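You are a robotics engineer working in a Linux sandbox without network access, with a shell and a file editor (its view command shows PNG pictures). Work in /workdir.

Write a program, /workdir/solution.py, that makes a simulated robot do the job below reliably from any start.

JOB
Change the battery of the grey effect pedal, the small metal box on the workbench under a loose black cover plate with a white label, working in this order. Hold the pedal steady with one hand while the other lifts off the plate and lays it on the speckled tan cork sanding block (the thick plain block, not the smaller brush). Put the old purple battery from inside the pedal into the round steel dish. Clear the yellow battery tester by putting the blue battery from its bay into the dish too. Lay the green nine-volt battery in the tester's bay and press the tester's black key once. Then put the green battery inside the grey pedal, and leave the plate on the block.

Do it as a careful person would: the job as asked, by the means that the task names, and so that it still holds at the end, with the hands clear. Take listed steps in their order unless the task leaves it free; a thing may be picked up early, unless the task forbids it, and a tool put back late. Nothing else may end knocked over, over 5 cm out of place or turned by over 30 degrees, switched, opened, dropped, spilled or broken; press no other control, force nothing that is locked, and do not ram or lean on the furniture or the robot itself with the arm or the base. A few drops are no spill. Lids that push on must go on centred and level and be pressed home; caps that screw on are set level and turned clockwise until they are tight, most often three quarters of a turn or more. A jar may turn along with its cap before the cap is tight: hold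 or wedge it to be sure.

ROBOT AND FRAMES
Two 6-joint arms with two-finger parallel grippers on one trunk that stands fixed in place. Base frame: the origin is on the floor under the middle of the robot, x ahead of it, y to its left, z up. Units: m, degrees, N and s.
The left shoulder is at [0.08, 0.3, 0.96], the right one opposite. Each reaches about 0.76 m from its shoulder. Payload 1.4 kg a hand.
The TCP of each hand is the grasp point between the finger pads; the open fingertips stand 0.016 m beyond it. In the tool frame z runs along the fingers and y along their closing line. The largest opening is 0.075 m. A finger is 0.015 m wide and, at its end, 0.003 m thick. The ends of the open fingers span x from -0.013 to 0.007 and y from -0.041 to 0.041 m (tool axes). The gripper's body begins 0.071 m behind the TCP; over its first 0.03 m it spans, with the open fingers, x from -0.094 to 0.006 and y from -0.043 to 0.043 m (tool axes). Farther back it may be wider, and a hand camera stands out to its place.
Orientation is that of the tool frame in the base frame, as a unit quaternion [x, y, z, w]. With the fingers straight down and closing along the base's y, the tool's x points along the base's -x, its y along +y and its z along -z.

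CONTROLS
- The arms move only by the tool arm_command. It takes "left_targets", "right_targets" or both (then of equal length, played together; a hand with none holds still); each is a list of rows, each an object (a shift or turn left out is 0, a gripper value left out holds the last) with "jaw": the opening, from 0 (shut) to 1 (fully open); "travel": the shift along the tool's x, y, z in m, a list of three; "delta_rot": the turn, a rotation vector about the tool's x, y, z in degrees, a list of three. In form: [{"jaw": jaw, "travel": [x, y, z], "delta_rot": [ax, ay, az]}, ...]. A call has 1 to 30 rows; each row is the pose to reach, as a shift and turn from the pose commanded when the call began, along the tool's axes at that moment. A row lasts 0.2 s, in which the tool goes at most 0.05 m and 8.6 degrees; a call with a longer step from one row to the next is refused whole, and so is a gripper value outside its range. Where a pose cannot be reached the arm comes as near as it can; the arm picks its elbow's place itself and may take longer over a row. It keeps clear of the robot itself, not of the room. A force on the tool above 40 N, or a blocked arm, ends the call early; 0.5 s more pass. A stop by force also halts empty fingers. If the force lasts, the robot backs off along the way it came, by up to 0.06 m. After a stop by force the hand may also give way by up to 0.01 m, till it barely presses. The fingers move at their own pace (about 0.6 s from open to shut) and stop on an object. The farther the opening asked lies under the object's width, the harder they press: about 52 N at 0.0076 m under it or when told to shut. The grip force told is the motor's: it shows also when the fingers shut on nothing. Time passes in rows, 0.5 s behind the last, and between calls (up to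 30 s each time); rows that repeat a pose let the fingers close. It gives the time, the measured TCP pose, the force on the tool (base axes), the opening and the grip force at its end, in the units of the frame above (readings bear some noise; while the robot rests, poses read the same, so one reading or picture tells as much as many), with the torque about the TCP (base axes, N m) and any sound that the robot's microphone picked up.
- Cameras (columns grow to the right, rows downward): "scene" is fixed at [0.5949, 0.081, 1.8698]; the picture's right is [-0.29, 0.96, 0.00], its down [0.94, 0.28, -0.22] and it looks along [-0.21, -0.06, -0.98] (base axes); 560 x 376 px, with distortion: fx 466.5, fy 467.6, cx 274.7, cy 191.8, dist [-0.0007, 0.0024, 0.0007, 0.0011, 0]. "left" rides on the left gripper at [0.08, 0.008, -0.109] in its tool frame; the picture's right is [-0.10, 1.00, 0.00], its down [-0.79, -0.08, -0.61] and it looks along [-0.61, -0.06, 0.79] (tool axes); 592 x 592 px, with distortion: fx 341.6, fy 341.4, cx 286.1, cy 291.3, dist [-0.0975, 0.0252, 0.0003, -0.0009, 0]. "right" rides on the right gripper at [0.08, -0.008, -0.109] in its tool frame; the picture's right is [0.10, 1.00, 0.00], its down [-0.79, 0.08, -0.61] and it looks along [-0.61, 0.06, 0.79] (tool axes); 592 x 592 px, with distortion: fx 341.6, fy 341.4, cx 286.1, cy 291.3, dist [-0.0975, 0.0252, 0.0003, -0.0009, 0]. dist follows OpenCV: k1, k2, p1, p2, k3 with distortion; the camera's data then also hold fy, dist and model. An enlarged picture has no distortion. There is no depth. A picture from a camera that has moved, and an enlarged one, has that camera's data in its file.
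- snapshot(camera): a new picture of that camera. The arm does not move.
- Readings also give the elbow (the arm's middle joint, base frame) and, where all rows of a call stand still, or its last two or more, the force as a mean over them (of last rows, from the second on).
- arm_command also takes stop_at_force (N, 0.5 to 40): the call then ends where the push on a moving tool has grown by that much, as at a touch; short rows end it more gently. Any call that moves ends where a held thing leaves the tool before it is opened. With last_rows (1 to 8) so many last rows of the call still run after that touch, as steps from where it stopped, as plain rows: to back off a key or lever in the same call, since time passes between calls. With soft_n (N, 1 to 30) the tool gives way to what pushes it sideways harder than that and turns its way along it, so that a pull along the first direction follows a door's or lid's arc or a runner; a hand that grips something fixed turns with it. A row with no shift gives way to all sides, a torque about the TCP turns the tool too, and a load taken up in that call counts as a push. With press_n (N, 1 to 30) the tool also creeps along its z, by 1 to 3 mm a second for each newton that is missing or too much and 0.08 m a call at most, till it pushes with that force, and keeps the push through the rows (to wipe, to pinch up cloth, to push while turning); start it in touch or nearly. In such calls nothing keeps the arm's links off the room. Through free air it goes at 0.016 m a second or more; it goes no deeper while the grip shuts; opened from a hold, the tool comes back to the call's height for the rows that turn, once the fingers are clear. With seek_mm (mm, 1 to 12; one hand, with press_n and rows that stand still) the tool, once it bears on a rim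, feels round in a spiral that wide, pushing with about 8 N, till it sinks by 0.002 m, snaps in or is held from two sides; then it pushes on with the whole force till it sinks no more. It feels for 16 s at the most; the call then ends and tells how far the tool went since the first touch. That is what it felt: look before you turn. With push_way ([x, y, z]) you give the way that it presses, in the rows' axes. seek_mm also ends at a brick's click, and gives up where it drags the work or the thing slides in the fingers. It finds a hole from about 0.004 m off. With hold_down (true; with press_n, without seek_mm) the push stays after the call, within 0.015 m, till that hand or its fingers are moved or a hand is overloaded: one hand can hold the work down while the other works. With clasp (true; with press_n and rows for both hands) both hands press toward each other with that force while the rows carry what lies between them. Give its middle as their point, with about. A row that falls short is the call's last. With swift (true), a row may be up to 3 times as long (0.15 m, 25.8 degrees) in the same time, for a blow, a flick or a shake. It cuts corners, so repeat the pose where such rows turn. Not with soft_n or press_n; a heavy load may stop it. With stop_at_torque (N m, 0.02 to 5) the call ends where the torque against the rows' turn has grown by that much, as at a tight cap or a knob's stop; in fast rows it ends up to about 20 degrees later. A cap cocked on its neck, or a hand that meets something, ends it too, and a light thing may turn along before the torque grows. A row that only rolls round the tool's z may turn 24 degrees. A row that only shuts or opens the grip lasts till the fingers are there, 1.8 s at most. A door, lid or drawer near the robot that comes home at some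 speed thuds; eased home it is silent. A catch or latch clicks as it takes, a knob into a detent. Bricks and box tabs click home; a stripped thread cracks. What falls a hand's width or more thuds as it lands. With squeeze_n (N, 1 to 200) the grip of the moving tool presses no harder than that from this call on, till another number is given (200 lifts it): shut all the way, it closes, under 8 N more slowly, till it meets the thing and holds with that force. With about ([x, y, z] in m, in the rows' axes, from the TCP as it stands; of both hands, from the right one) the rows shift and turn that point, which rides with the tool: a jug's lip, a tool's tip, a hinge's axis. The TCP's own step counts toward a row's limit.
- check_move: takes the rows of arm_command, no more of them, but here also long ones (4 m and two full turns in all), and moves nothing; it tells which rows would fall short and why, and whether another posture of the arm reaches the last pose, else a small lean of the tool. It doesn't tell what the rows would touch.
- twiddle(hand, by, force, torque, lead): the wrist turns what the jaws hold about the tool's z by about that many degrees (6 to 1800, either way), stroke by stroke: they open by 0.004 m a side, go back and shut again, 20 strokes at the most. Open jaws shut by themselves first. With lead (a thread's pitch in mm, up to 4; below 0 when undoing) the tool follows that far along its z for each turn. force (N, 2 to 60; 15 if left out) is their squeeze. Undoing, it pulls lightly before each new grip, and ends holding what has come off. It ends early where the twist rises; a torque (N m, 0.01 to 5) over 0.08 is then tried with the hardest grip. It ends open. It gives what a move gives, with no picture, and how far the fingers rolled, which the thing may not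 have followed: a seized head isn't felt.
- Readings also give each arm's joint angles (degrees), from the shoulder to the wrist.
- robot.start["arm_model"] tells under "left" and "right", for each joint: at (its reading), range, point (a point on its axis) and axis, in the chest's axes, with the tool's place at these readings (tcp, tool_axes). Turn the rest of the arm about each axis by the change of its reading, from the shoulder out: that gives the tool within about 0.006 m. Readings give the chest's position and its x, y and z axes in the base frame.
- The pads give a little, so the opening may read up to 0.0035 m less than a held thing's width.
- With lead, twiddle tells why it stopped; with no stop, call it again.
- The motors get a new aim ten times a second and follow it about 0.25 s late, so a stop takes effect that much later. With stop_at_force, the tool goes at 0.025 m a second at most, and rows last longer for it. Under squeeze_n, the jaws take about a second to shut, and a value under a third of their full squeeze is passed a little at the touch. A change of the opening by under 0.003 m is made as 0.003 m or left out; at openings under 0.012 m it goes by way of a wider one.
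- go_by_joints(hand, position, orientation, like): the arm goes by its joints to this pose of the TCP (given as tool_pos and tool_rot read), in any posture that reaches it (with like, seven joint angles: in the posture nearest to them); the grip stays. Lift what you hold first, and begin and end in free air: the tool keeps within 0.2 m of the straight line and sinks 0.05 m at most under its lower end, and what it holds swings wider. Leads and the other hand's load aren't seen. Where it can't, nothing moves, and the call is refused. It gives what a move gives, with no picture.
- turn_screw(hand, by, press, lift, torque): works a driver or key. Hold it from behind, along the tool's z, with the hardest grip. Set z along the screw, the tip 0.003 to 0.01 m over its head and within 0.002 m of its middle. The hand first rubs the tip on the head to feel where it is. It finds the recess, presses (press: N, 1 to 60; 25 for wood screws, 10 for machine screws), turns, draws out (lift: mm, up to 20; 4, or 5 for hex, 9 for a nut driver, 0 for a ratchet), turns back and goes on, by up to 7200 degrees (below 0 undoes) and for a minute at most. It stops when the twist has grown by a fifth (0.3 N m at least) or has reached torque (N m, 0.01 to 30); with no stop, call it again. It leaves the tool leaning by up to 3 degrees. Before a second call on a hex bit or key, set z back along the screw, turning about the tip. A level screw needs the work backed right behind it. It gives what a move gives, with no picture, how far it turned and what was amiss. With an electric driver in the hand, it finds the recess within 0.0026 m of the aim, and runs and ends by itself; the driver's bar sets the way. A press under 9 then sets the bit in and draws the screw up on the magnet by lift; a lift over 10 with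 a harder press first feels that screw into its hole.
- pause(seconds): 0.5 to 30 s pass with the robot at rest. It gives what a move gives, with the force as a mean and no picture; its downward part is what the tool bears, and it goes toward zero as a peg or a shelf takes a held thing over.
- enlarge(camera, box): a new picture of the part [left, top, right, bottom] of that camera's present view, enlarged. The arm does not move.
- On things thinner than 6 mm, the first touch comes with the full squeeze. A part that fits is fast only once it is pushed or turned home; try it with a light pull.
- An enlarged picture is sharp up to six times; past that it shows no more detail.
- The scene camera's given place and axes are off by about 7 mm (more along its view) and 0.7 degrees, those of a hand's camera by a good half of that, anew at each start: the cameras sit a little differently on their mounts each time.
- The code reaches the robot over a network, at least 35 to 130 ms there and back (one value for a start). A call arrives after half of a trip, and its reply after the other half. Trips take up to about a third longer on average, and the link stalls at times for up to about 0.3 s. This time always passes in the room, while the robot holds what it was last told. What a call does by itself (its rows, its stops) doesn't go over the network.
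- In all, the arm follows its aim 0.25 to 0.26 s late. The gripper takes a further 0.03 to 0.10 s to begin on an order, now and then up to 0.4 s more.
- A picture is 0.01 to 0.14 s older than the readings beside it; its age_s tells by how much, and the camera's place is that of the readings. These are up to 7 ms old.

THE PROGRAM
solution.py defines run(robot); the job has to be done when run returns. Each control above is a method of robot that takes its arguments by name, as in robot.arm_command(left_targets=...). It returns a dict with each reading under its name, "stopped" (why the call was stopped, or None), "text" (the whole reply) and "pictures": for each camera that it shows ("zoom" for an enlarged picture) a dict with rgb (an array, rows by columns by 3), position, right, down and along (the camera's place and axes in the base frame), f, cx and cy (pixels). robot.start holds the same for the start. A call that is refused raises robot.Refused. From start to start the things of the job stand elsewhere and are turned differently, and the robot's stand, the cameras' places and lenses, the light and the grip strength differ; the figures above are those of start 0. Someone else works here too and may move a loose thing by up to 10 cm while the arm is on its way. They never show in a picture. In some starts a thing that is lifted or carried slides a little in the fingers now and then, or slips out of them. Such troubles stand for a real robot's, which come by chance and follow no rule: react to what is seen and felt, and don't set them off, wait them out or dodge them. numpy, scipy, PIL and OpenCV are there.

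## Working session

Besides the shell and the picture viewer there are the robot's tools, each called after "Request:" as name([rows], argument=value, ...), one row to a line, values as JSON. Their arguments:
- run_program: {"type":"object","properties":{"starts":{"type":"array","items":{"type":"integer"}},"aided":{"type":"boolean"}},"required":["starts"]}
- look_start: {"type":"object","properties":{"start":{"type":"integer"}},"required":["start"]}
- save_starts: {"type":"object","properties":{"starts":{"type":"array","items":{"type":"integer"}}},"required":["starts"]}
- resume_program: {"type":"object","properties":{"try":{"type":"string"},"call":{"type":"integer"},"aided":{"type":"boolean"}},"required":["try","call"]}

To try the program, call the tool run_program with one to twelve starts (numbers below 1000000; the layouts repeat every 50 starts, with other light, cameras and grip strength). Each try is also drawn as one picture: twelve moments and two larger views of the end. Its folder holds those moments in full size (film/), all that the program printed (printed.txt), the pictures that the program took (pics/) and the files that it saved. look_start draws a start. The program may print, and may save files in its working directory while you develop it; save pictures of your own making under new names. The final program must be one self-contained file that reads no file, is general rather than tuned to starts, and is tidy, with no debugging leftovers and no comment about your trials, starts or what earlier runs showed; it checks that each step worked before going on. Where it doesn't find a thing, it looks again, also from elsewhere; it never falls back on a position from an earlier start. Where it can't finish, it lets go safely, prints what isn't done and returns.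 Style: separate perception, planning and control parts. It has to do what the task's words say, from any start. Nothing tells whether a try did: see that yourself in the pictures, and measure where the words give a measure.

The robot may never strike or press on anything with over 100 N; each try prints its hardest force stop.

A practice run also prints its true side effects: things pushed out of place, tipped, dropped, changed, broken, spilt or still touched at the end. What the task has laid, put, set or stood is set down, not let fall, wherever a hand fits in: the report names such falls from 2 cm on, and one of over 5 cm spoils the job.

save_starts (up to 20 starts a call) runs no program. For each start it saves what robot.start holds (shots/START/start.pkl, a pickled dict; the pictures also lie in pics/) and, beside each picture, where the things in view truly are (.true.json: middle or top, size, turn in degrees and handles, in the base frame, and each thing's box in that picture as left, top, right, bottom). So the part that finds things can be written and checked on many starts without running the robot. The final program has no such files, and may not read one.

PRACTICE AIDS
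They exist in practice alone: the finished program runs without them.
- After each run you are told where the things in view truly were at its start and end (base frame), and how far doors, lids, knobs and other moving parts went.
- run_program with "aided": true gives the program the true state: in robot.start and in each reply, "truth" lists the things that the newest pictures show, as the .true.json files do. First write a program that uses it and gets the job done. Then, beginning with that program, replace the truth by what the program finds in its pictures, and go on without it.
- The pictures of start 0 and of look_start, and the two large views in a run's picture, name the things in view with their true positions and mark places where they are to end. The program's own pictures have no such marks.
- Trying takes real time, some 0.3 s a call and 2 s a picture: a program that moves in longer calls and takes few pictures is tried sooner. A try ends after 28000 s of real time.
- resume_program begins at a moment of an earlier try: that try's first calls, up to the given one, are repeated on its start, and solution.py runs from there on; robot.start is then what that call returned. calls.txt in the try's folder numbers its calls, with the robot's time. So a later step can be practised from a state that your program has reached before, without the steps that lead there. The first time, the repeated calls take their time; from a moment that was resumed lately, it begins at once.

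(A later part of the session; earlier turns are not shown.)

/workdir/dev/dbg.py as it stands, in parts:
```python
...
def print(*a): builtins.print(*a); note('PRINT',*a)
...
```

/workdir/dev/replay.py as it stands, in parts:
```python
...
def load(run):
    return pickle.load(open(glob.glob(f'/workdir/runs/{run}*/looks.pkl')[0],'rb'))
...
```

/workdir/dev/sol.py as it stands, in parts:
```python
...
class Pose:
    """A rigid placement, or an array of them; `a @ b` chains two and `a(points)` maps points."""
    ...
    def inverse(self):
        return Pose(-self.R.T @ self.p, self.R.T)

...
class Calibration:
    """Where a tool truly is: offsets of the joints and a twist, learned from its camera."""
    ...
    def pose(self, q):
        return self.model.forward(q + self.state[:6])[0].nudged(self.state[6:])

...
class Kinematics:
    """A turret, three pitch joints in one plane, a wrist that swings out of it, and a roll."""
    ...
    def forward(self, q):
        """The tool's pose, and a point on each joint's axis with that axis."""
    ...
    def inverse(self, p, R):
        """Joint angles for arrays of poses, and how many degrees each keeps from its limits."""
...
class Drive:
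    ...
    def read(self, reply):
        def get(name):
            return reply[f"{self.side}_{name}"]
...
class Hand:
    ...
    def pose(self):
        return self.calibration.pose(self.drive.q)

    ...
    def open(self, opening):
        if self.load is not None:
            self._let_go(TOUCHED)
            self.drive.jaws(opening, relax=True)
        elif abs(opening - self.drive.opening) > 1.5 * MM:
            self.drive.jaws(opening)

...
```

Request:
resume_program(try="runs/021_start39", call=107, aided=true)

```text
start 39: the program ran to its end; ended at 326 s after 150 calls; force stops 0; side effects: nine volt is still touched; picture: runs/024_start39/film.png
truly, at the start (base frame, m): grey effect pedal middle [0.52, -0.07, 0.904], turned 0.0 degrees; pedal base plate middle [0.495, -0.064, 0.929], turned 0.0 degrees; sanding block middle [0.44, 0.051, 0.895], turned 75.0 degrees; old nine-volt battery middle [0.548, -0.071, 0.904], turned -90.0 degrees; steel parts dish middle [0.6, 0.1, 0.901], turned -90.0 degrees; blue nine-volt battery middle [0.552, -0.225, 0.902], turned -90.0 degrees; green nine-volt battery middle [0.475, -0.144, 0.888], turned 179.0 degrees; tester bay top [0.552, -0.223, 0.894], turned -90.0 degrees; battery test key middle [0.552, -0.285, 0.909], slid to -0.0 (shut 0.0, open 0.002); battery tester middle [0.57, -0.25, 0.893], turned -90.0 degrees; grey pedal jack middle [0.496, -0.109, 0.902], turned to 0.0 degrees (shut 0.0, open 8.0); volume pot middle [0.725, 0.27, 0.903], turned -90.0 degrees; pot holding block middle [0.725, 0.255, 0.895], turned -90.0 degrees; red hookup wire middle [0.725, 0.238, 0.908], turned -90.0 degrees
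truly, at the end (base frame, m): grey effect pedal middle [0.523, -0.061, 0.904], turned -8.0 degrees; pedal base plate middle [0.441, 0.049, 0.911], turned -105.0 degrees; sanding block middle [0.44, 0.05, 0.895], turned 75.0 degrees; old nine-volt battery middle [0.575, 0.074, 0.958], turned -122.0 degrees; steel parts dish middle [0.6, 0.1, 0.901], turned -90.0 degrees; blue nine-volt battery middle [0.552, -0.225, 0.902], turned -90.0 degrees; green nine-volt battery middle [0.475, -0.144, 0.888], turned 179.0 degrees; tester bay top [0.552, -0.223, 0.894], turned -90.0 degrees; battery test key middle [0.552, -0.285, 0.909], slid to -0.0 (shut 0.0, open 0.002); red plectrum middle [0.714, 0.045, 0.881], turned -60.0 degrees; blue plectrum middle [0.71, 0.009, 0.881], turned 10.0 degrees; desoldering wick middle [0.741, 0.114, 0.884], turned -20.0 degrees; grey pedal jack middle [0.494, -0.096, 0.902], turned to 0.0 degrees (shut 0.0, open 8.0); red hookup wire middle [0.725, 0.238, 0.908], turned -90.0 degrees; wire offcut middle [0.782, -0.01, 0.882], turned -50.0 degrees; pot holding block middle [0.725, 0.255, 0.895], turned -90.0 degrees
truly, parts that move: battery test key slides from 0 (shut) to 2 (open) mm: -0 at the start, -0 to -0 on the way, -0 at the end; grey pedal jack turns from 0 (shut) to 8 (open) degrees: 0 at the start, 0 to 0 on the way, 0 at the end
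b [ 33.  58.  30.  42.  69. -17.] true dz [-23. -20. -16.   0.   0.   0.] dx [-5. -4. -3.  0.  0.  0.] read dz [-2.5 -2.9 -2.2  0.   0.   0. ]
a [ 32.  55.  39.  37.  69. -17.] true dz [29. 30. 28. -1. -1.  0.] dx [6. 7. 7. 0. 0. 0.] read dz [-1.6  1.   3.  -0.2 -0.1  0. ]
b [ 33.  56.  32.  41.  69. -17.] true dz [-5. -1.  0.  0.  0.  0.] dx [-1. -1.  0.  0.  0.  0.] read dz [-2.1 -1.1  0.   0.   0.   0. ]
c [ 52.  36.  46.  65. 100.  22.] true dz [9. 4. 1. 1. 1. 0.] dx [3. 1. 0. 0. 0. 0.] read dz [1.7 1.6 0.6 0.  0.  0. ]
e [26. 15. 71. 70. 92. 11.] true dz [0. 0. 0. 0. 0. 0.] dx [0. 0. 0. 0. 0. 0.] read dz [0. 0. 0. 0. 0. 0.]
e+ [25. 19. 64. 73. 92. 11.] true dz [0. 0. 0. 0. 0. 0.] dx [0. 0. 0. 0. 0. 0.] read dz [-0.1 -0.1 -0.1  0.   0.   0. ]
e [25. 15. 72. 69. 92. 11.] true dz [0. 0. 0. 0. 0. 0.] dx [0. 0. 0. 0. 0. 0.] read dz [0. 0. 0. 0. 0. 0.]
f [ 18.  41.  48.  59.  54. -56.] true dz [0. 0. 0. 0. 0. 0.] dx [0. 0. 0. 0. 0. 0.] read dz [-0.1 -0.1 -0.1  0.   0.   0. ]
f+ [ 18.  46.  40.  64.  53. -56.] true dz [0. 0. 0. 0. 0. 0.] dx [0. 0. 0. 0. 0. 0.] read dz [-0.4  0.   0.   0.   0.1  0. ]
f [ 18.  43.  47.  61.  53. -56.] true dz [2. 1. 0. 0. 0. 0.] dx [0. 0. 0. 0. 0. 0.] read dz [ 1.4  0.7 -0.2 -0.1 -0.1  0. ]
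f- [ 18.  38.  54.  57.  53. -56.] true dz [0. 0. 0. 0. 0. 0.] dx [0. 0. 0. 0. 0. 0.] read dz [ 0.  -0.1 -0.1 -0.1 -0.1  0. ]
f [ 18.  41.  47.  60.  53. -56.] true dz [0. 0. 0. 0. 0. 0.] dx [-1. -1. -1.  0.  0.  0.] read dz [-0.1 -0.1 -0.1 -0.1 -0.1  0. ]
e [25. 16. 70. 71. 91. 11.] true dz [0. 0. 0. 0. 0. 0.] dx [0. 0. 0. 0. 0. 0.] read dz [-0.1 -0.1 -0.1 -0.1  0.   0. ]
a [ 32.  55.  35.  39.  68. -18.] true dz [-3.  0.  0.  0.  0.  0.] dx [-1.  0.  0.  0.  0.  0.] read dz [-2.1 -0.2 -0.2 -0.1 -0.1  0. ]
b [ 33.  58.  28.  43.  69. -17.] true dz [-8. -4. -1.  0.  0.  0.] dx [-1.  0.  0.  1.  1.  0.] read dz [-2.  -1.7 -0.9  0.   0.   0. ]
real time 101
```

```bash
cd /workdir/runs; for s in 31 35; do grep -B22 -A3 "PRINT Trying" 021_start$s/trace.txt | sed 's/  */ /g' | cut -c1-210; echo ------; done
```

```text
 steer miss [-1.8 2.4 2.2 0.2] angle 0.5
 #182 t=352 right rows=2 [550.9 28.7 973.4] w=24.8 g=59 F= [10.8 4.7 1.8]
 #183 t=353 right rows=2 [548.7 27.5 974.2] w=24.8 g=59 F= [-4.6 -2.4 -3.5]
 look #184 right 1.4s corr [-0.2 0.3 -0.6 -0.1 0. -0. ] pla 0.86/149 e[ -7.7 -19.6 0.1]1 | ped 0.83/214 e[ -8.6 -17.1 0. ]0 | blo 0.68/14 e[ -6. -17.5 -0. ]0 | dis 0.71/144 e[ -9.9 -19.1 -0. ] | pur? 0.35/16 e[
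 grip [ 3.5 -0.1 23.7] yaw 89 pitch 40 roll -8 load tilt [0.2 8. ]
 steer miss [-0.4 -0.1 5.3 0.1] angle 0.4
 #185 t=356 right rows=2 [547.6 27.3 979.9] w=24.8 g=59 F= [-7.4 -4.4 -3.4]
 #186 t=357 right rows=2 [550.5 28.6 974.9] w=24.8 g=59 F= [-4.6 -2.9 -2.2]
 #187 t=358 right rows=2 [548.9 27.9 978.3] w=24.8 g=58 F= [-7.8 -4.1 -4.1]
 look #188 right 1.1s corr [-1. -0.3 -0.3 -0. -0. 0.1] pla 0.88/163 e[ -7.3 -19.4 0.1]1 | ped 0.86/215 e[ -8.2 -16.8 0. ]0 | blo 0.66/15 e[ -6.4 -17.6 -0. ]0 | dis 0.73/141 e[ -9.3 -19.3 -0. ] | pur? 0.42/17 e[
 grip [ 3.5 -0.2 23.6] yaw 89 pitch 39 roll -9 load tilt [0.5 8.8]
 steer miss [-1.4 0.2 1.6 -0.2] angle 0.2
 #189 t=360 right rows=2 [550.1 28.6 975.9] w=24.8 g=59 F= [-5.7 -3.6 -3.5]
 look #190 right 0.9s corr [ 0.3 0.2 -0.2 -0. -0. -0. ] pla 0.86/151 e[ -7.2 -19.3 0.1]1 | ped 0.85/216 e[ -8.2 -16.7 0. ]0 | blo 0.78/15 e[ -6.9 -18. -0. ]0 | dis 0.73/143 e[ -9.3 -19.3 -0. ] | pur? 0.36/16 e[
 grip [ 3.5 -0.2 23.6] yaw 89 pitch 39 roll -9 load tilt [0.4 8.9]
 steer miss [ 0. -0.7 4.1 -0.2] angle 0.2
 #191 t=362 right rows=2 [550.7 27. 975.9] w=24.8 g=59 F= [-7.9 -3.4 -4. ]
 look #192 right 0.8s corr [-2.4 -0.1 -1.3 -0. 0. 0.1] pla 0.86/145 e[ -6.4 -19.2 0.1]1 | ped 0.83/211 e[ -7.3 -16.7 0. ]0 | blo 0.85/15 e[ -7. -18. -0.]0 | dis 0.72/143 e[ -8.7 -19.3 -0. ] | pur? 0.38/17 e[ -7
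 grip [ 3.5 -0.1 23.7] yaw 89 pitch 39 roll -8 load tilt [0.6 7.6]
 steer miss [-2.8 1. 5.3 0.1] angle 0.7
 #193 t=365 right rows=2 [545. 24.6 945.3] w=24.8 g=60 F= [ 0. 0.3 -2. ] stopped=stopped in row 2 (right hand): the force on the tool passed its limit at 40 N (the readings are from after the stop); the command
 #194 t=365 right rows=1 jaw=0.0 [538.6 21.1 927.4] w=24.8 g=59 F= [12.1 6.5 1.7] stops so far=1, the hardest at 40 N
PRINT Trying again: the right arm stopped (stopped in row 2 (right hand): the force on the tool passed its limit at 40 N (the readings are from after the stop); the commanded pose is now the measured one).
 #195 t=367 right rows=7 [ 539.7 21.8 1003.3] w=24.8 g=59 F= [6.5 3.1 1. ] stops so far=1, the hardest at 40 N
MOVE green battery
 look #196 right 1.6s corr [ 3. 0.8 0.3 -0.1 0. -0.1] pla 0.84/180 e[ -6.9 -19.5 0. ]0 | ped 0.85/217 e[ -8. -17. 0.]0 | blo 0.84/20 e[ -7.3 -18. -0. ]0 | dis 0.76/107 e[ -9.2 -19.6 -0. ] | pur? 0.45/23 e[ -7.4
------
 #63 t=106 right rows=3 [568.8 -57.8 945.7] w=22.1 g=0 F= [-2.6 -0.6 -3.1]
INSPECT plate
 #64 t=110 right rows=19 [ 272.8 -333.6 1063.2] w=22.1 g=0 F= [ 1.4 -0.1 1.6]
 #65 t=115 left rows=21 [ 479.5 255.4 1031.7] w=75.1 g=0 F= [-2.6 0. -1.1]
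 look #66 left 0.7s corr [-1.3 1.3 -0.1 -0.3 -0.2 0.2] pla 0.92/206 e[-0.6 -8.2 0.7]-1 | ped 0.94/67 e[-3.3 -8.8 0. ]-1 | dis 0.89/148 e[-0.8 -9.8 -0. ]
MOVE purple battery
INSPECT purple battery
 #67 t=118 left rows=10 [ 269.5 352.5 1067.7] w=75.1 g=0 F= [ 1.2 -0.6 2.6]
 survey #68 1.5s pla 0.77/206 e[-0.6 -8.2 0.7]-1 | ped 0.96/250 e[-3.3 -8.8 0. ]-1 | tes 0.82/198 e[-4.4 -6.1 0. ]-0 | dis 0.99/180 e[-0.8 -9.8 -0. ] | pur 0.97/39 e[ -2.5 -11.2 0.5]-0 | blu 0.94/50 e[-1.8 -8.1
 #69 t=124 right rows=17 [ 516.3 -28.6 1011.2] w=22.1 g=0 F= [7. 3.1 3.2]
 look #70 right 3.2s corr [-1.4 -0.1 0. -0.7 0.1 -0. ] pla 0.72/19 e[-0.6 -8.4 0.7]-1 | ped 0.92/227 e[-2.3 -7.7 0. ]-1 | tes 0.86/122 e[-4.2 -7.6 0. ]-1 | dis 0.82/180 e[-1.2 -9.5 -0. ] | pur 0.29/40 e[-1.2 -8
 plan 0.5s ('left purple battery cost 3.82 at [543.7 -16.6 921.4] yaw -81 pitch 40 roll 0 open 40', '->', 'dish', '')
 #71 t=129 left rows=1 jaw=40.0 [ 269.4 352. 1067.5] w=40.1 g=0 F= [1.1 0.8 1.5]
 approach left purple battery cost 3.82 at [543.7 -16.6 921.4] yaw -81 pitch 40 roll 0 open 40
 #72 t=133 right rows=17 [ 272.3 -332.3 1060.3] w=22.1 g=0 F= [2.4 1.4 2.4]
 #73 t=138 left rows=20 [540.4 -17.3 976.1] w=40.1 g=0 F= [-14. 5.7 -5.3]
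 look #74 left 1.2s corr [-3. 3.6 -5. 0.1 -0.1 0.1] ped 0.89/239 e[-2.1 -7.9 0. ]-1 | tes 0.89/156 e[-3.2 -7.5 0. ]-1 | pur 0.88/21 e[-1.2 -9.3 0.5]-1 | blu 0.86/38 e[-2.5 -8. 0.5]1 | gre 0.66/25 e[-3.4 -5.7 0.
 #75 t=140 left rows=3 [543.4 -20.2 972.4] w=40.1 g=0 F= [-12.6 6.4 -3.5]
 look #76 left 17.0s corr [ -0.8 0.7 -12. 0.7 0.7 -0.1] ped 0.80/219 e[ 5.4 -11.5 0. ]-2 | tes 0.95/97 e[ 5.9 -19.8 0. ]-0 | pur? 0.09/14 e[-1.2 -9.3 0.5]-1 | blu? 0.03/35 e[ 12.1 -61.4 6.4]-2 | gre? 0.15/22 e[
 steer miss [1. 1.1 4.9 0.1] angle 0.4
 #77 t=158 left rows=2 [539.3 -18.9 961.5] w=40.1 g=0 F= [-0.4 0.4 -3. ]
 #78 t=160 left rows=2 [538.7 -17.3 946.8] w=40.1 g=0 F= [ 9.8 -4.8 1.9] stopped=stopped in row 2 (left hand): the force on the tool passed its limit at 40 N (the readings are from after the stop); the commande
PRINT Trying again: the left arm stopped (stopped in row 2 (left hand): the force on the tool passed its limit at 40 N (the readings are from after the stop); the commanded pose is now the measured one).
 #79 t=161 left rows=5 [ 540.1 -17.2 1008. ] w=40.1 g=0 F= [-4.7 2.2 -1.9] stops so far=1, the hardest at 40 N
MOVE purple battery
INSPECT purple battery
------
```

```bash
cd /workdir; cat src/41_goals.py src/42_grasps.py
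```

```text
# ======================================================================================
# Planning: where things are to go
# ======================================================================================

class Goal:
    """Where a thing may be set down, in the frame of an anchor, and whether it is there.

    It may be let go tilted (degrees) or a little high (mm), at a cost. `flat` asks for a thing
    that lies on its broad face.
    """

    tilts, drops, tolerance, flat = (-16, -8, 8, 16), (0, 3, 6), 1.0 * MM, False

    def __init__(self, scene, anchor):
        self.scene, self.anchor, self._spots = scene, anchor, None

    def forget(self):
        self._spots = None

    def spots(self, thing):
        """Costs and poses of the thing at the moment of letting go."""
        if self._spots is None:
            costs, spots = [], []
            leans = [(0, 0), *itertools.product(self.tilts, (0, 1))]
            for (cost, rest), (tilt, axis) in itertools.product(self.rests(thing), leans):
                spot = rest @ Pose(R=turn(upright(thing.at(rest))[0].R[:, axis], tilt))
                sunk = lowest(thing.shape.balls, rest) - lowest(thing.shape.balls, spot)
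                costs += [cost + (tilt / 12) ** 2 + drop / 6 for drop in self.drops]
                spots += [spot.raised(sunk + drop * MM) for drop in self.drops]
            self._spots = np.array(costs), Pose.stack(spots)
        return self._spots

    @staticmethod
    def lying(thing, x, y, floor, yaw):
        """The thing with the same face up as now, and its length turned by `yaw`."""
        axes, half = upright(thing)
        length = axes.R[np.argmax(np.abs(axes.R[:, :2]) @ half[:2]), :2]
        yaw -= math.degrees(math.atan2(length[1], length[0]))
        return Pose((x, y, floor + half[2]), turn(Z, yaw)) @ axes.inverse()

    def crowding(self, thing, rest, room):
        """A cost that grows as the thing comes within `room` of others."""
        gap = clearance(thing.shape.balls, self.anchor.pose @ rest,
                        self.scene.standing(thing, self.anchor), room, floor=False)
        return 2 * (1 - gap / room) ** 2 if gap > 2 * MM else np.inf

    def offset(self, thing):
        return self.anchor.pose.local(thing.pose.p)


class OnBlock(Goal):
    tilts, drops, tolerance = (-5, 5), (0,), 2.0 * MM

    def rests(self, thing):
        for yaw, x, y in itertools.product(range(0, 360, 30), (0, -10, 10), (0, -3, 3)):
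            rest = self.lying(thing, x * MM, y * MM, self.anchor.shape.extent[2], yaw)
            cost = (yaw % 180 > 0) * 2.5 + abs(x) / 12 + abs(y) / 8 + self.crowding(thing, rest, 0.01)
            if cost < np.inf:
                yield cost, rest

    def met(self, thing):
        return (np.abs(self.offset(thing) - Z * 0.0165) < [0.03, 0.018, 0.006]).all()


class InDish(Goal):
    drops, tolerance = (0,), 3 * MM

    def rests(self, thing):
        places = [(0, 0)] + [26 * MM * turn(Z, angle)[:2, 0] for angle in range(0, 360, 45)]
        for (x, y), yaw in itertools.product(places, range(0, 360, 30)):
            rest = self.lying(thing, x, y, DishShape.BOTTOM * MM, yaw)
            far = np.linalg.norm(rest(thing.shape.balls[:, :3])[:, :2], axis=1).max()
            cost = (max(0, 1 - (DishShape.FLOOR * MM - far) / 0.012) + 1.5 * (x == y == 0)
                    + self.crowding(thing, rest, 0.015))
            if cost < np.inf:
                yield cost, rest

    def met(self, thing):
        offset = self.offset(thing)
        return np.linalg.norm(offset[:2]) < DishShape.FLOOR * MM - 0.006 and offset[2] < 0.02


class InBay(Goal):
    tilts, flat = (-7, 7), True

    def rests(self, thing):
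        """Best with the terminals toward the tester's contacts."""
        return [(0.0, self.lying(thing, *BAY, 0)), (9.0, self.lying(thing, *BAY, 180))]

    def met(self, thing):
        return (np.abs(self.offset(thing) - BAY - Z * 0.0085) < [0.007, 0.007, 0.003]).all()


class InPedal(Goal):
    flat = True

    def rests(self, thing):
        """Best the same way round as the old battery lay."""
        return [(cost + abs(skew) / 10, self.lying(thing, *COMPARTMENT, yaw + skew))
                for cost, yaw in ((0.0, -90), (1.0, 90)) for skew in (0, -10, 10, -20, 20)]

    def met(self, thing):
        return (np.abs(self.offset(thing) - Z * 0.002) < [0.05, 0.026, 0.008]).all()


class OnBench(Goal):
    """Bare places (cost, xy, yaw) at which to change the grip or the hand."""

    tilts, drops, tolerance = (-8, 8), (0,), 3 * MM

    def __init__(self, scene, places):
        super().__init__(scene, Thing("bench", None, Pose(Z * BENCH)))
        self.places = places

    def rests(self, thing):
        for cost, xy, yaw in self.places:
            rest = self.lying(thing, *xy, 0, yaw)
            cost += self.crowding(thing, rest, 0.012)
            if cost < np.inf:
                yield cost, rest


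class RolledFlat(OnBench):
    """Bare places at which to lay a thing that stands on a narrow face onto a broad one."""

    tilts = (-28, -14, 14, 28)

    def rests(self, thing):
        for side in (0, 180):
            yield from super().rests(thing.at(Pose(thing.pose.p, turn(X, side))))
# ======================================================================================
# Planning: grasps, places and routes
# ======================================================================================

SAFE_HEIGHT = BENCH + 0.062
TIP = np.array([0.75, 0.0, 16.0]) * MM
Move = collections.namedtuple("Move", "cost hand anchor tool opening")
Move.__doc__ = "A tool pose in the frame of the thing `anchor`, and the opening to go with it."


@functools.lru_cache(None)
def fingertips(pitch, depth, level):
    """The tool pose whose fingers reach `depth` below z = 0, centred on x = 0 at z = -level."""
    R = lean(0, pitch)
    outline = np.array([(6.5, 0, -40), (6.5, 0, 16), (-5, 0, 16), (-49, 0, -32)]) * MM @ R.T
    height = -depth - outline[:, 2].min()
    above = outline[:, 2] + height + level
    crossings = [np.interp(0, sorted(above[k:k + 2]), outline[k:k + 2, 0][np.argsort(above[k:k + 2])])
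                 for k in range(3) if above[k] * above[k + 1] < 0]
    return Pose((-np.mean(crossings), 0, height), R)


def upright(thing):
    """A turn that renames the thing's axes so that z points up, and its half sizes then."""
    up = int(np.argmax(np.abs(thing.pose.R[2])))
    order = [(up + 1) % 3, (up + 2) % 3, up]
    R = np.eye(3)[:, order] * ([1, 1, 1] if thing.pose.R[2, up] > 0 else [1, -1, -1])
    return Pose(R=R), thing.shape.extent[order]


def grasps(thing, skews=(0,), few=False):
    """Ways to take a box from above: their costs, and the tool's poses in the box's frame."""
    axes, half = upright(thing)
    thin, costs, grips = half[2] < 3 * MM, [], []
    depths = {11: 0, 8: 0.4, 2.5: 3} if thin else {7: 0.3} if few else {11: 0, 8: 0.15, 6: 0.5, 4.5: 1.0}
    for quarter, skew in itertools.product(range(4), skews):
        length, width = half[quarter % 2], 2 * half[1 - quarter % 2]
        if width > OPENING - 2 * MM:
            continue
        frame = axes @ Pose(R=turn(Z, 90 * quarter + skew))
        shifts = np.arange(-50, 51, 2) if thin else (0, -7, 7) if length > 0.02 and not few else (0,)
        for pitch, (depth, cost), shift in itertools.product(range(-30, 60, 5), depths.items(), shifts):
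            tool = fingertips(pitch, depth * MM, min(half[2], depth * MM / 2))
            # Swung far ahead, the hand's camera has only a grazing view.
            costs.append(cost + (pitch / 50) ** 2 + (max(0, pitch - 30) / 12) ** 2 + abs(skew) / 12
                         + (0.012 if thin else 0.04) * abs(shift))
            grips.append(frame @ tool.shifted((shift * MM, 0, half[2])))
    return np.array(costs), Pose.stack(grips)


def seated(grip):
    """A grip once the shutting fingers have centred the thing and turned it square to them."""
    seat = grip.inverse()
    axis = seat.R[:, np.argmax(np.abs(seat.R[1]))]
    square = Rotation.align_vectors([Y], [axis * np.sign(axis[1])])[0].as_matrix()
    return Pose(seat.p * [1, 0, 1], square @ seat.R).inverse()


def width_at(thing, grip):
    return 2 * thing.shape.extent[np.argmax(np.abs(grip.R[:, 1]))]


def openings(thing, grip, spares):
    return {min(OPENING, round(width_at(thing, grip) + spare * MM, 3)) for spare in spares}


def lowest(balls, pose):
    return (pose(balls[:, :3])[:, 2] - balls[:, 3]).min()


class Planner:
    """Chooses tool poses that an arm reaches with room around the hand."""

    RELAY = 2.5

    def __init__(self, scene):
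        self.scene, self.setbacks, self.places = scene, [], []

    def headroom(self, pose, balls, *but):
        """How far to raise a pose for its balls to be over everything near it."""
        return max(0.0, self.scene.skyline(pose.p, 0.04, *but) + 6 * MM - lowest(balls, pose))

    def lift(self, thing, pose):
        return max(0.02, self.headroom(pose, thing.shape.balls, thing))

    @staticmethod
    def strain(hand, tools, lift):
        """The cost of nearing the arm's limits at each pose or on the way up from it."""
        margin = np.minimum(*(hand.calibration.solve(tools.raised(z))[1] for z in (0, lift)))
        return np.where(margin > 4, np.maximum(22 - margin, 0) ** 2 / 220, np.inf)

    def wariness(self, tools):
        """The cost of being like a tool pose that led to a mishap."""
        return sum(2.5 * np.exp(-((tools.p - failed.p) ** 2).sum(-1) / 0.02 ** 2
                                - ((tools.R - failed.R) ** 2).sum((-2, -1)) / 0.3)
                   for failed in self.setbacks)

    def ranked(self, hand, anchor, costs, tools, lift, obstacles, widths, limit=np.inf):
        """Moves in the order of their cost, which grows as the gaps beside the hand narrow.

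        `tools` are in the anchor's frame; `widths(tool)` gives the openings to choose from.
        """
        placed = anchor.pose @ tools
        costs, ready = costs + self.strain(hand, placed, lift) + self.wariness(placed), []
        for k in np.argsort(costs)[:400]:
            while ready and ready[0][0] <= costs[k]:
                yield heapq.heappop(ready)[2]
            if costs[k] >= limit:
                break
            options = [(np.inf, 0)]
            for opening in widths(tools[k]):
                balls = hand_balls(opening, hand.sign)
                gap = clearance(balls, placed[k].raised(3 * MM), obstacles, 7 * MM) / MM
                if gap > 0.7 and clearance(balls, placed[k], obstacles, MM) > -0.2 * MM:
                    options.append((costs[k] + (7 - gap) ** 2 / 12, opening))
            cost, opening = min(options)
            if cost < limit and any(thing.spine for thing in obstacles):
                way = Pose.stack([placed[k].raised(z) for z in (0, lift + 0.02)])
                cost += max(hand.drive.model.jostling(q, obstacles) for q in hand.calibration.solve(way)[0])
            if cost < limit:
                heapq.heappush(ready, (cost, k, Move(cost, hand, anchor, tools[k], opening)))
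        for _, _, move in sorted(ready):
            yield move

    def skews(self, thing):
        """The angles by which a battery has room to turn as the fingers shut on it."""
        others = self.scene.standing(thing)

        def has_room(angle):
            turned = Pose(thing.pose.p, turn(Z, angle) @ thing.pose.R).raised(3 * MM)
            return clearance(thing.shape.balls, turned, others, floor=False) > 1.5 * MM
        return [0] + [angle for angle in (-20, -10, 10, 20) if thing.shape.colour and has_room(angle)]

    def picks(self, hand, thing, costs, grips, screens=(), limit=np.inf):
        obstacles = [t for t in self.scene.standing() if t.name != thing.name] + list(screens)
        obstacles += [thing] * bool(thing.shape.colour)
        return self.ranked(hand, thing, costs, grips, self.lift(thing, thing.pose), obstacles,
                           lambda grip: openings(thing, grip, (5, 9, 14, 20)), limit)

    def run_up(self, move):
        """From where to slide the fingers round the plate, as a shift in its frame.

        The plate all but fills the open hand, and a fingertip that lands on it tips it over.
        The shift is zero for other things, and where there is no room beyond the plate's end.
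        """
        hand, thing = move.hand, move.anchor
        if thing is self.scene.plate:
            balls = hand_balls(move.opening, hand.sign)
            points = (thing.pose @ move.tool)(balls[:, :3])
            along = thing.pose.local(points[points[:, 2] < thing.top + 5 * MM])[:, 0]
            way = np.sign(along.mean())
            shift = X * way * (thing.shape.extent[0] + 7 * MM - (way * along).min())
            start = thing.pose @ move.tool.shifted(shift)
            if (clearance(balls, start, self.scene.standing()) > 3 * MM
                    and self.strain(hand, start, 0.02) < np.inf):
                return shift
        return np.zeros(3)

    def place(self, hand, thing, grip, goal, screens=(), limit=np.inf):
        """The best way to set down a thing held at `grip` (the tool's pose in its frame)."""
        costs, spots = goal.spots(thing)
        if not len(costs):
            return None
        lift = self.lift(thing, goal.anchor.pose @ spots[0])
        return next(self.ranked(hand, goal.anchor, costs, spots @ grip, lift,
                                self.scene.standing(thing) + list(screens),
                                lambda _: openings(thing, grip, (4, 10)), limit), None)

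    def transfer(self, hands, thing, goal, screens=(), least_lean=0):
        """The best pick that also lets the hand set the thing down at the goal, or None."""
        choice, limit, (costs, grips) = None, np.inf, grasps(thing, self.skews(thing))
        costs[-(thing.pose @ grips).R[:, 2, 2] > math.cos(math.radians(least_lean))] = np.inf
        for hand in hands:
            for pick in self.picks(hand, thing, costs, grips, screens):
                if pick.cost >= limit:
                    break
                place = self.place(hand, thing, seated(pick.tool), goal, screens, limit - pick.cost)
                if place:
                    limit = pick.cost + place.cost
                    choice = pick._replace(cost=limit)
        return choice

    def stops(self, near=None):
        """Bare places on the bench, in all headings; if `near` a place, only the best few."""
        places = [(4 * max(0, 1 - room / 0.06) + (0 if near is None else 8 * np.linalg.norm(xy - near[:2])), xy)
                  for xy, room in self.places]
        places = sorted(places, key=lambda place: place[0])[:None if near is None else 24]
        return [(cost, xy, yaw) for cost, xy in places for yaw in range(0, 360, 30)]

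    def relay(self, hands, thing, goal, limit):
        """A stop on the bench that gets the thing to the goal in two carries, or None.

        The first carry may have begun.
        """
        costs, grips = grasps(thing, few=True)
        carrier = next((hand for hand in hands if hand.load is thing), None)
        if carrier:
            costs, grips = np.r_[costs, np.inf], Pose.stack([*grips, carrier.grip])
        legs = np.full((2, len(hands), len(costs)), np.inf)
        for (h, hand), k in itertools.product(enumerate(hands), np.flatnonzero(costs < np.inf)):
            first = carrier is None and next(self.picks(hand, thing, costs[k:k + 1], grips[k:k + 1]), None)
            second = self.place(hand, thing, grips[k], goal, limit=8)
            legs[:, h, k] = first.cost if first else np.inf, costs[k] + second.cost if second else np.inf
        if carrier:
            legs[0, hands.index(carrier), -1] = 0.0
        stops, bench = self.stops(), OnBench(self.scene, [])
        if not stops:
            return None
        rests = Pose.stack([bench.lying(thing, *xy, 0, yaw) for _, xy, yaw in stops])
        placed = bench.anchor.pose @ rests
        strains = np.array([self.strain(hand, placed[:, None] @ grips, 0.03) for hand in hands])
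        bounds = [self.RELAY + stop[0] for stop in stops] + (legs[:, :, None] + strains).min((1, 3)).sum(0)
        choice = None
        for k in np.argsort(bounds)[:250]:
            if bounds[k] >= limit:
                break
            cost = self.RELAY + stops[k][0] + bench.crowding(thing, rests[k], 0.012)
            for leg in legs:
                moves = [next(self.picks(hand, thing.at(placed[k]), leg[h], grips, limit=limit - cost), None)
                         for h, hand in enumerate(hands) if cost < limit]
                cost += min([move.cost for move in moves if move], default=np.inf)
            if cost < limit:
                limit, choice = cost, OnBench(self.scene, [stops[k]])
        return choice

    def next_carry(self, hands, thing, goal, detours):
        """The pick to make next and its goal, which may be a stop on the way; or None."""
        if goal.flat and abs(thing.pose.R[2, 2]) < 0.7 and detours < 3:
            stop = RolledFlat(self.scene, self.stops(thing.pose.p))
            pick = self.transfer(hands, thing, stop)
            if pick:
                return pick, stop
        goal.forget()
        pick = self.transfer(hands, thing, goal)
        limit = np.inf if pick is None else pick.cost - 2 * detours
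        if thing.shape.colour and limit > 6:
            stop = self.relay(hands, thing, goal, limit)
            if stop is None and pick is None:
                stop = OnBench(self.scene, self.stops(np.array([0.45, 0.0])))
            first = stop and self.transfer(hands, thing, stop)
            if first:
                return first, stop
        return pick and (pick, goal)

    def set_down(self, hands, carrier, stop, goal, screens):
        """Where and how the carrier can put its load: as planned, or else as best it can."""
        thing = carrier.load
        choices = (lambda: stop, lambda: goal,
                   lambda: thing.shape.colour and self.relay(hands, thing, goal, np.inf),
                   lambda: OnBench(self.scene, self.stops(thing.pose.p)))
        for choice in filter(None, (choose() for choose in choices)):
            choice.forget()
            move = self.place(carrier, thing, carrier.grip, choice, screens)
            if move:
                return move, choice
        return None

    def hold(self, hand, pick):
        """A pinch on the pedal's wall that leaves the other hand room for its pick."""
        spots = [((56.2 * sx, 32.2 * sy), math.degrees(math.atan2(sy, sx)) + skew, (skew / 20) ** 2)
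                 for sx, sy, skew in itertools.product((1, -1), (1, -1), (-24, -16, -8, 0, 8, 16, 24))]
        spots += [((59.5 * sx, y), 0, 0.3) for sx, y in itertools.product((1, -1), range(-16, 17, 8))]
        costs, tools = [], []
        for (xy, heading, cost), way, pitch, depth in itertools.product(
                spots, (90, -90), range(10, 60, 5), (9, 7)):
            costs.append(cost + (pitch / 60) ** 2 + (9 - depth) / 4)
            tools.append(Pose(np.array([*xy, 24]) * MM, turn(Z, heading + way))
                         @ fingertips(pitch, depth * MM, 0.0))
        other = [pick.hand.obstacle((pick.anchor.pose @ pick.tool).raised(z), pick.opening) for z in (0, 0.05)]
        return next(self.ranked(hand, self.scene.pedal, np.array(costs), Pose.stack(tools), 0.02,
                                self.scene.standing() + other, lambda _: (0.018, 0.022, 0.026)), None)

    def hold_and_pick(self, hands, goal):
        """The best pair of a hold on the pedal and a pick of the plate, or None."""
        plate, choice, limit = self.scene.plate, None, np.inf
        goal.forget()
        for hand, holder in itertools.permutations(hands):
            crossing = 1.5 * (hand.sign * goal.anchor.pose.p[1] < 0)
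            for least_lean in (0, 28, 38, 48):
                draft = self.transfer([hand], plate, goal, least_lean=least_lean)
                if draft is None or crossing + draft.cost + 1 > limit:
                    break
                hold = self.hold(holder, draft)
                pick = hold and self.transfer([hand], plate, goal,
                                              [holder.obstacle(hold.anchor.pose @ hold.tool, 0.01)])
                if pick and crossing + hold.cost + pick.cost < limit:
                    choice, limit = (hold, pick), crossing + hold.cost + pick.cost
        return choice

    def press(self, hand):
        """The shut fingertips on the middle of the tester's key."""
        tester = self.scene.tester
        yaws, pitches = np.mgrid[-60:61:15, 5:50:5].reshape(2, -1)
        tools = Pose.stack([Pose(KEY, turn(Z, yaw - tester.pose.yaw)) @ fingertips(pitch, 0.0, -MM)
                            for yaw, pitch in zip(yaws, pitches)])
        return next(self.ranked(hand, tester, (pitches / 30) ** 2 + (yaws / 150) ** 2, tools, 0.02,
                                self.scene.standing(tester), lambda _: (0.0,)), None)

    @staticmethod
    def viewpoint(hand, point, distance, swing=0.0, screens=()):
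        """Joint angles from which the hand's camera has a good look at a point, or None."""
        bearing = math.degrees(math.atan2(*(point - hand.drive.model.points[0])[1::-1]))
        for share, pitch in itertools.product((1, 0), range(0, 45, 4)):
            R = lean(0.6 * bearing + share * swing, pitch)
            tool = Pose(point - R @ [0.028, 0, distance], R)
            q, margin = hand.calibration.solve(
                tool.raised(max(0, SAFE_HEIGHT + 0.015 - lowest(hand.balls(), tool))))
            if margin > 10 and hand.drive.model.jostling(q, screens) < 2:
                return q
        return None

    @staticmethod
    def route(hand, goal, screens):
        """Joint waypoints to a place above `goal`, raised at the shoulder till the way is clear."""
        balls = hand.balls()

        def risen(q, height):
            while lowest(balls, hand.calibration.pose(q)) < height and q[1] > -60:
                q = q - np.eye(6)[1] * 0.4
            return q
        for height in SAFE_HEIGHT + np.arange(16) * 0.008:
            a, b = risen(hand.drive.q, height), risen(goal, height)
            poses = [hand.calibration.pose(a + (b - a) * share) for share in np.linspace(0, 1, 15)]
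            if all(lowest(balls, pose) > SAFE_HEIGHT - 2 * MM
                   and clearance(balls, pose, screens) > 4 * MM for pose in poses[1:-1]):
                break
        return [a, b, risen(goal, SAFE_HEIGHT)]
```

```bash
cd /workdir; cat > /tmp/scan2.py <<'E'
import pickle,glob,re,numpy as np
np.set_printoptions(suppress=True,precision=1,linewidth=200)
rows=[]
for f in sorted(glob.glob('/workdir/runs/0[12][0-9]_start*/looks.pkl')):
    r=f.split('/')[-2]
    if not '017'<=r<'022': continue
    D=pickle.load(open(f,'rb')); T=open(f.replace('looks.pkl','trace.txt')).read()
    C={int(m[1]):np.array(m[2].split(),float) for m in re.finditer(r'look #(\d+) \w+ \S+ corr \[(.*?)\]',T)}
    last={};mn=180
    for l in D['looks']:
        if 'n' not in l or l['kind']!='look': continue
        q=l['hands'][l['side']]['q']; p=last.get(l['side'])
        if p is not None and l['n'] in C: rows.append((r,l['n'],q[2],np.linalg.norm(q-p),C[l['n']][2],np.linalg.norm(C[l['n']][:3]),l['side'],l['wanted'],q))
        last[l['side']]=q; mn=min(mn,q[2])
    print(r,'min elbow %.0f'%mn,end='; ')
    del D
pickle.dump(rows,open('/tmp/rows.pkl','wb'))
E=np.array([r[2] for r in rows]); W=np.array([r[3] for r in rows]); Cz=np.array([r[4] for r in rows])
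print()
for lo,hi in ((20,30),(30,34),(34,38),(38,42),(42,46),(46,50),(50,60),(60,80),(80,180)):
    m=(E>=lo)&(E<hi)&(W<20)
    if m.sum(): print(lo,hi,m.sum(),'|corr z| median %.1f p90 %.1f max %.1f'%tuple(np.percentile(np.abs(Cz[m]),[50,90,100])))
for r in rows:
    if abs(r[4])>5 and r[3]<20: print(r[0],r[1],'corrz',r[4],r[6],r[7],r[8])
E
timeout 550 python3 /tmp/scan2.py
```

```text
017_start10 min elbow 32; 017_start11 min elbow 34; 017_start12 min elbow 24; 017_start13 min elbow 37; 017_start14 min elbow 35; 017_start4 min elbow 34; 017_start7 min elbow 34; 017_start9 min elbow 33; 019_start15 min elbow 33; 019_start16 min elbow 33; 019_start17 min elbow 34; 019_start18 min elbow 38; 019_start19 min elbow 37; 019_start20 min elbow 33; 019_start21 min elbow 43; 019_start7 min elbow 28; 020_start22 min elbow 40; 020_start23 min elbow 37; 020_start24 min elbow 37; 020_start25 min elbow 35; 020_start26 min elbow 37; 020_start27 min elbow 32; 020_start28 min elbow 37; 020_start29 min elbow 37; 020_start30 min elbow 34; 021_start31 min elbow 27; 021_start32 min elbow 34; 021_start33 min elbow 27; 021_start34 min elbow 38; 021_start35 min elbow 31; 021_start36 min elbow 34; 021_start37 min elbow 30; 021_start38 min elbow 33; 021_start39 min elbow 29; 
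20 30 7 |corr z| median 0.3 p90 1.5 max 1.7
30 34 18 |corr z| median 0.4 p90 2.3 max 12.0
34 38 44 |corr z| median 0.3 p90 0.6 max 0.9
38 42 72 |corr z| median 0.3 p90 0.8 max 12.5
42 46 123 |corr z| median 0.3 p90 0.7 max 2.0
46 50 117 |corr z| median 0.3 p90 1.1 max 7.6
50 60 224 |corr z| median 0.3 p90 0.9 max 5.5
60 80 395 |corr z| median 0.2 p90 0.7 max 1.8
80 180 277 |corr z| median 0.3 p90 1.0 max 1.7
019_start17 123 corrz -5.5 left ['blue battery'] [12.8 37.5 50.  74.6 93.9  4.9]
021_start31 200 corrz -7.6 right ['pedal'] [ 30.6  46.6  49.4  48.8  67.6 -46.7]
021_start35 76 corrz -12.0 left ['purple battery'] [ 27.5  55.4  31.1  60.8  58.5 -43.5]
021_start35 85 corrz 12.5 left ['purple battery'] [ 26.7  48.4  41.6  49.6  55.1 -40.6]
```

```bash
cd /workdir; cat > /tmp/q3.py <<'E'
import sys; sys.path.insert(0,'/workdir/dev')
from replay import *
P=builtins.print
for run,ns in (('021_start39',(92,95,101,105,107,115,127)),('021_start35',(74,76,83,85,87)),('021_start31',(180,184,188,190,192,196,200)),('017_start12',None),('019_start7',None),('021_start33',None),('021_start37',None)):
    D=load(run); L=[l for l in D['looks'] if 'n' in l]
    for i,l in enumerate(L[:-1]):
        if l['kind']!='look': continue
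        s=l['side']; q=l['hands'][s]['q']
        if (ns and l['n'] in ns) or (not ns and q[2]<32):
            m=Kinematics(D['start']['arm_model'][s],Pose(D['start']['chest position'],np.array(D['start']['chest axes']).T))
            c=Calibration(m); c.state=L[i+1]['hands'][s]['state']; T=c.pose(q)
            e=dict(l['after'])['pedal'][0]-l['truth']['pedal']['centre']
            qt,mg=m.inverse((T.p-e)[None],T.R[None]); qb,mb=m.inverse(T.p[None],T.R[None])
            P(run,l['n'],s,'read',q,'true',qt[0],'margin %.1f'%mg[0],'believed margin %.1f'%mb[0],'read margin %.1f'%m.inverse(m.forward(q)[0].p[None],m.forward(q)[0].R[None])[1][0])
    del D
E
timeout 500 python3 /tmp/q3.py
```

```text
021_start39 92 right read [28.2 38.5 46.4 62.4 94.1 11.9] true [27.5 45.4 35.3 71.2 95.3  9.7] margin 10.1 believed margin 6.7 read margin 23.1
021_start39 95 right read [ 18.4  46.4  46.6  61.   53.3 -56.2] true [ 18.3  55.4  30.8  73.3  54.9 -58.3] margin 6.3 believed margin 7.0 read margin 23.3
021_start39 101 right read [ 18.2  47.   51.5  57.3  52.7 -56.9] true [ 18.1  54.6  38.6  68.1  54.5 -58.8] margin 13.3 believed margin 14.0 read margin 30.7
021_start39 105 right read [ 17.9  47.5  45.3  63.2  52.7 -57.1] true [ 18.   57.2  28.   76.3  54.5 -59.1] margin 4.4 believed margin 5.4 read margin 21.5
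021_start39 107 right read [ 32.1  54.7  36.8  38.3  68.1 -17.8] true [ 31.2  63.6  21.1  50.6  68.4 -20.5] margin 1.2 believed margin -3.0 read margin 11.5
021_start39 115 right read [25.  15.4 71.3 69.  91.6 10.9] true [24.2 20.2 65.5 74.6 92.8  8.3] margin 13.4 believed margin 13.0 read margin 19.0
021_start39 127 right read [ 37.8  41.3  47.3  44.8 100.4  14.4] true [ 37.   46.5  39.   52.3 101.4  12. ] margin 13.8 believed margin 7.7 read margin 24.3
021_start35 74 left read [ 27.4  51.2  38.5  56.6  58.6 -43.5] true [ 26.5  60.5  22.3  69.1  58.7 -46.7] margin 1.6 believed margin 0.6 read margin 13.3
021_start35 76 left read [ 27.5  55.4  31.1  60.8  58.5 -43.5] true [ 26.7  58.6  29.   66.3  58.9 -46.8] margin 5.1 believed margin -4.5 read margin 6.6
021_start35 85 left read [ 26.7  48.4  41.6  49.6  55.1 -40.6] true [ 25.8  55.9  28.9  60.3  54.9 -43.8] margin 5.0 believed margin 1.8 read margin 16.8
021_start35 87 left read [ 26.8  50.5  43.2  50.5  54.8 -41.5] true [ 25.9  57.7  31.1  60.9  54.9 -44.6] margin 6.5 believed margin 3.5 read margin 18.8
021_start31 184 right read [ 29.1  54.7  32.1  60.   61.1 -56.5] true [ 28.1  64.8  13.8  73.4  60.3 -56.3] margin -0.2 believed margin 14.5 read margin 7.3
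021_start31 188 right read [ 29.2  55.6  29.5  61.7  61.3 -56.7] true [ 28.2  64.4  13.8  73.8  60.4 -56.6] margin -0.6 believed margin 13.5 read margin 5.4
021_start31 190 right read [ 29.2  55.7  29.7  61.2  61.3 -56.7] true [ 28.2  64.7  13.8  73.3  60.5 -56.5] margin -0.5 believed margin 13.6 read margin 5.6
021_start31 192 right read [ 29.   57.3  26.6  63.3  61.3 -56.4] true [ 28.2  61.9  19.5  70.9  60.5 -56.2] margin 0.7 believed margin 14.0 read margin 3.6
021_start31 196 right read [ 28.9  52.2  30.2  63.7  60.7 -56.7] true [ 28.   61.6  13.8  76.   60.  -56.4] margin -0.6 believed margin 13.0 read margin 5.9
021_start31 200 right read [ 30.6  46.6  49.4  48.8  67.6 -46.7] true [ 29.6  50.8  43.1  55.4  66.8 -46.3] margin 18.7 believed margin 32.8 read margin 27.4
017_start12 39 right read [ 23.7  64.   24.3  67.9  45.  -53. ] true [ 22.7  50.3  50.9  52.2  40.6 -54.8] margin 29.8 believed margin 26.4 read margin 2.4
019_start7 82 left read [ 30.4  56.6  28.4  73.7  63.5 -43.9] true [ 30.4  50.4  40.1  65.9  63.2 -44.2] margin 15.0 believed margin 15.6 read margin 4.7
021_start33 116 left read [ 49.1  59.1  31.6  38.3 126.7  33.6] true [ 48.4  62.3  26.7  42.7 126.3  31.2] margin 3.7 believed margin -6.6 read margin 6.9
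021_start33 118 left read [ 49.2  64.9  27.1  40.9 126.8  34. ] true [ 48.3  68.5  21.4  45.8 126.5  31.6] margin 1.3 believed margin -9.4 read margin 3.9
021_start37 133 right read [ 47.   61.2  30.   25.  105.    8.6] true [ 46.5  66.8  19.8  32.3 104.1   8.3] margin 0.8 believed margin 8.4 read margin 5.8
```

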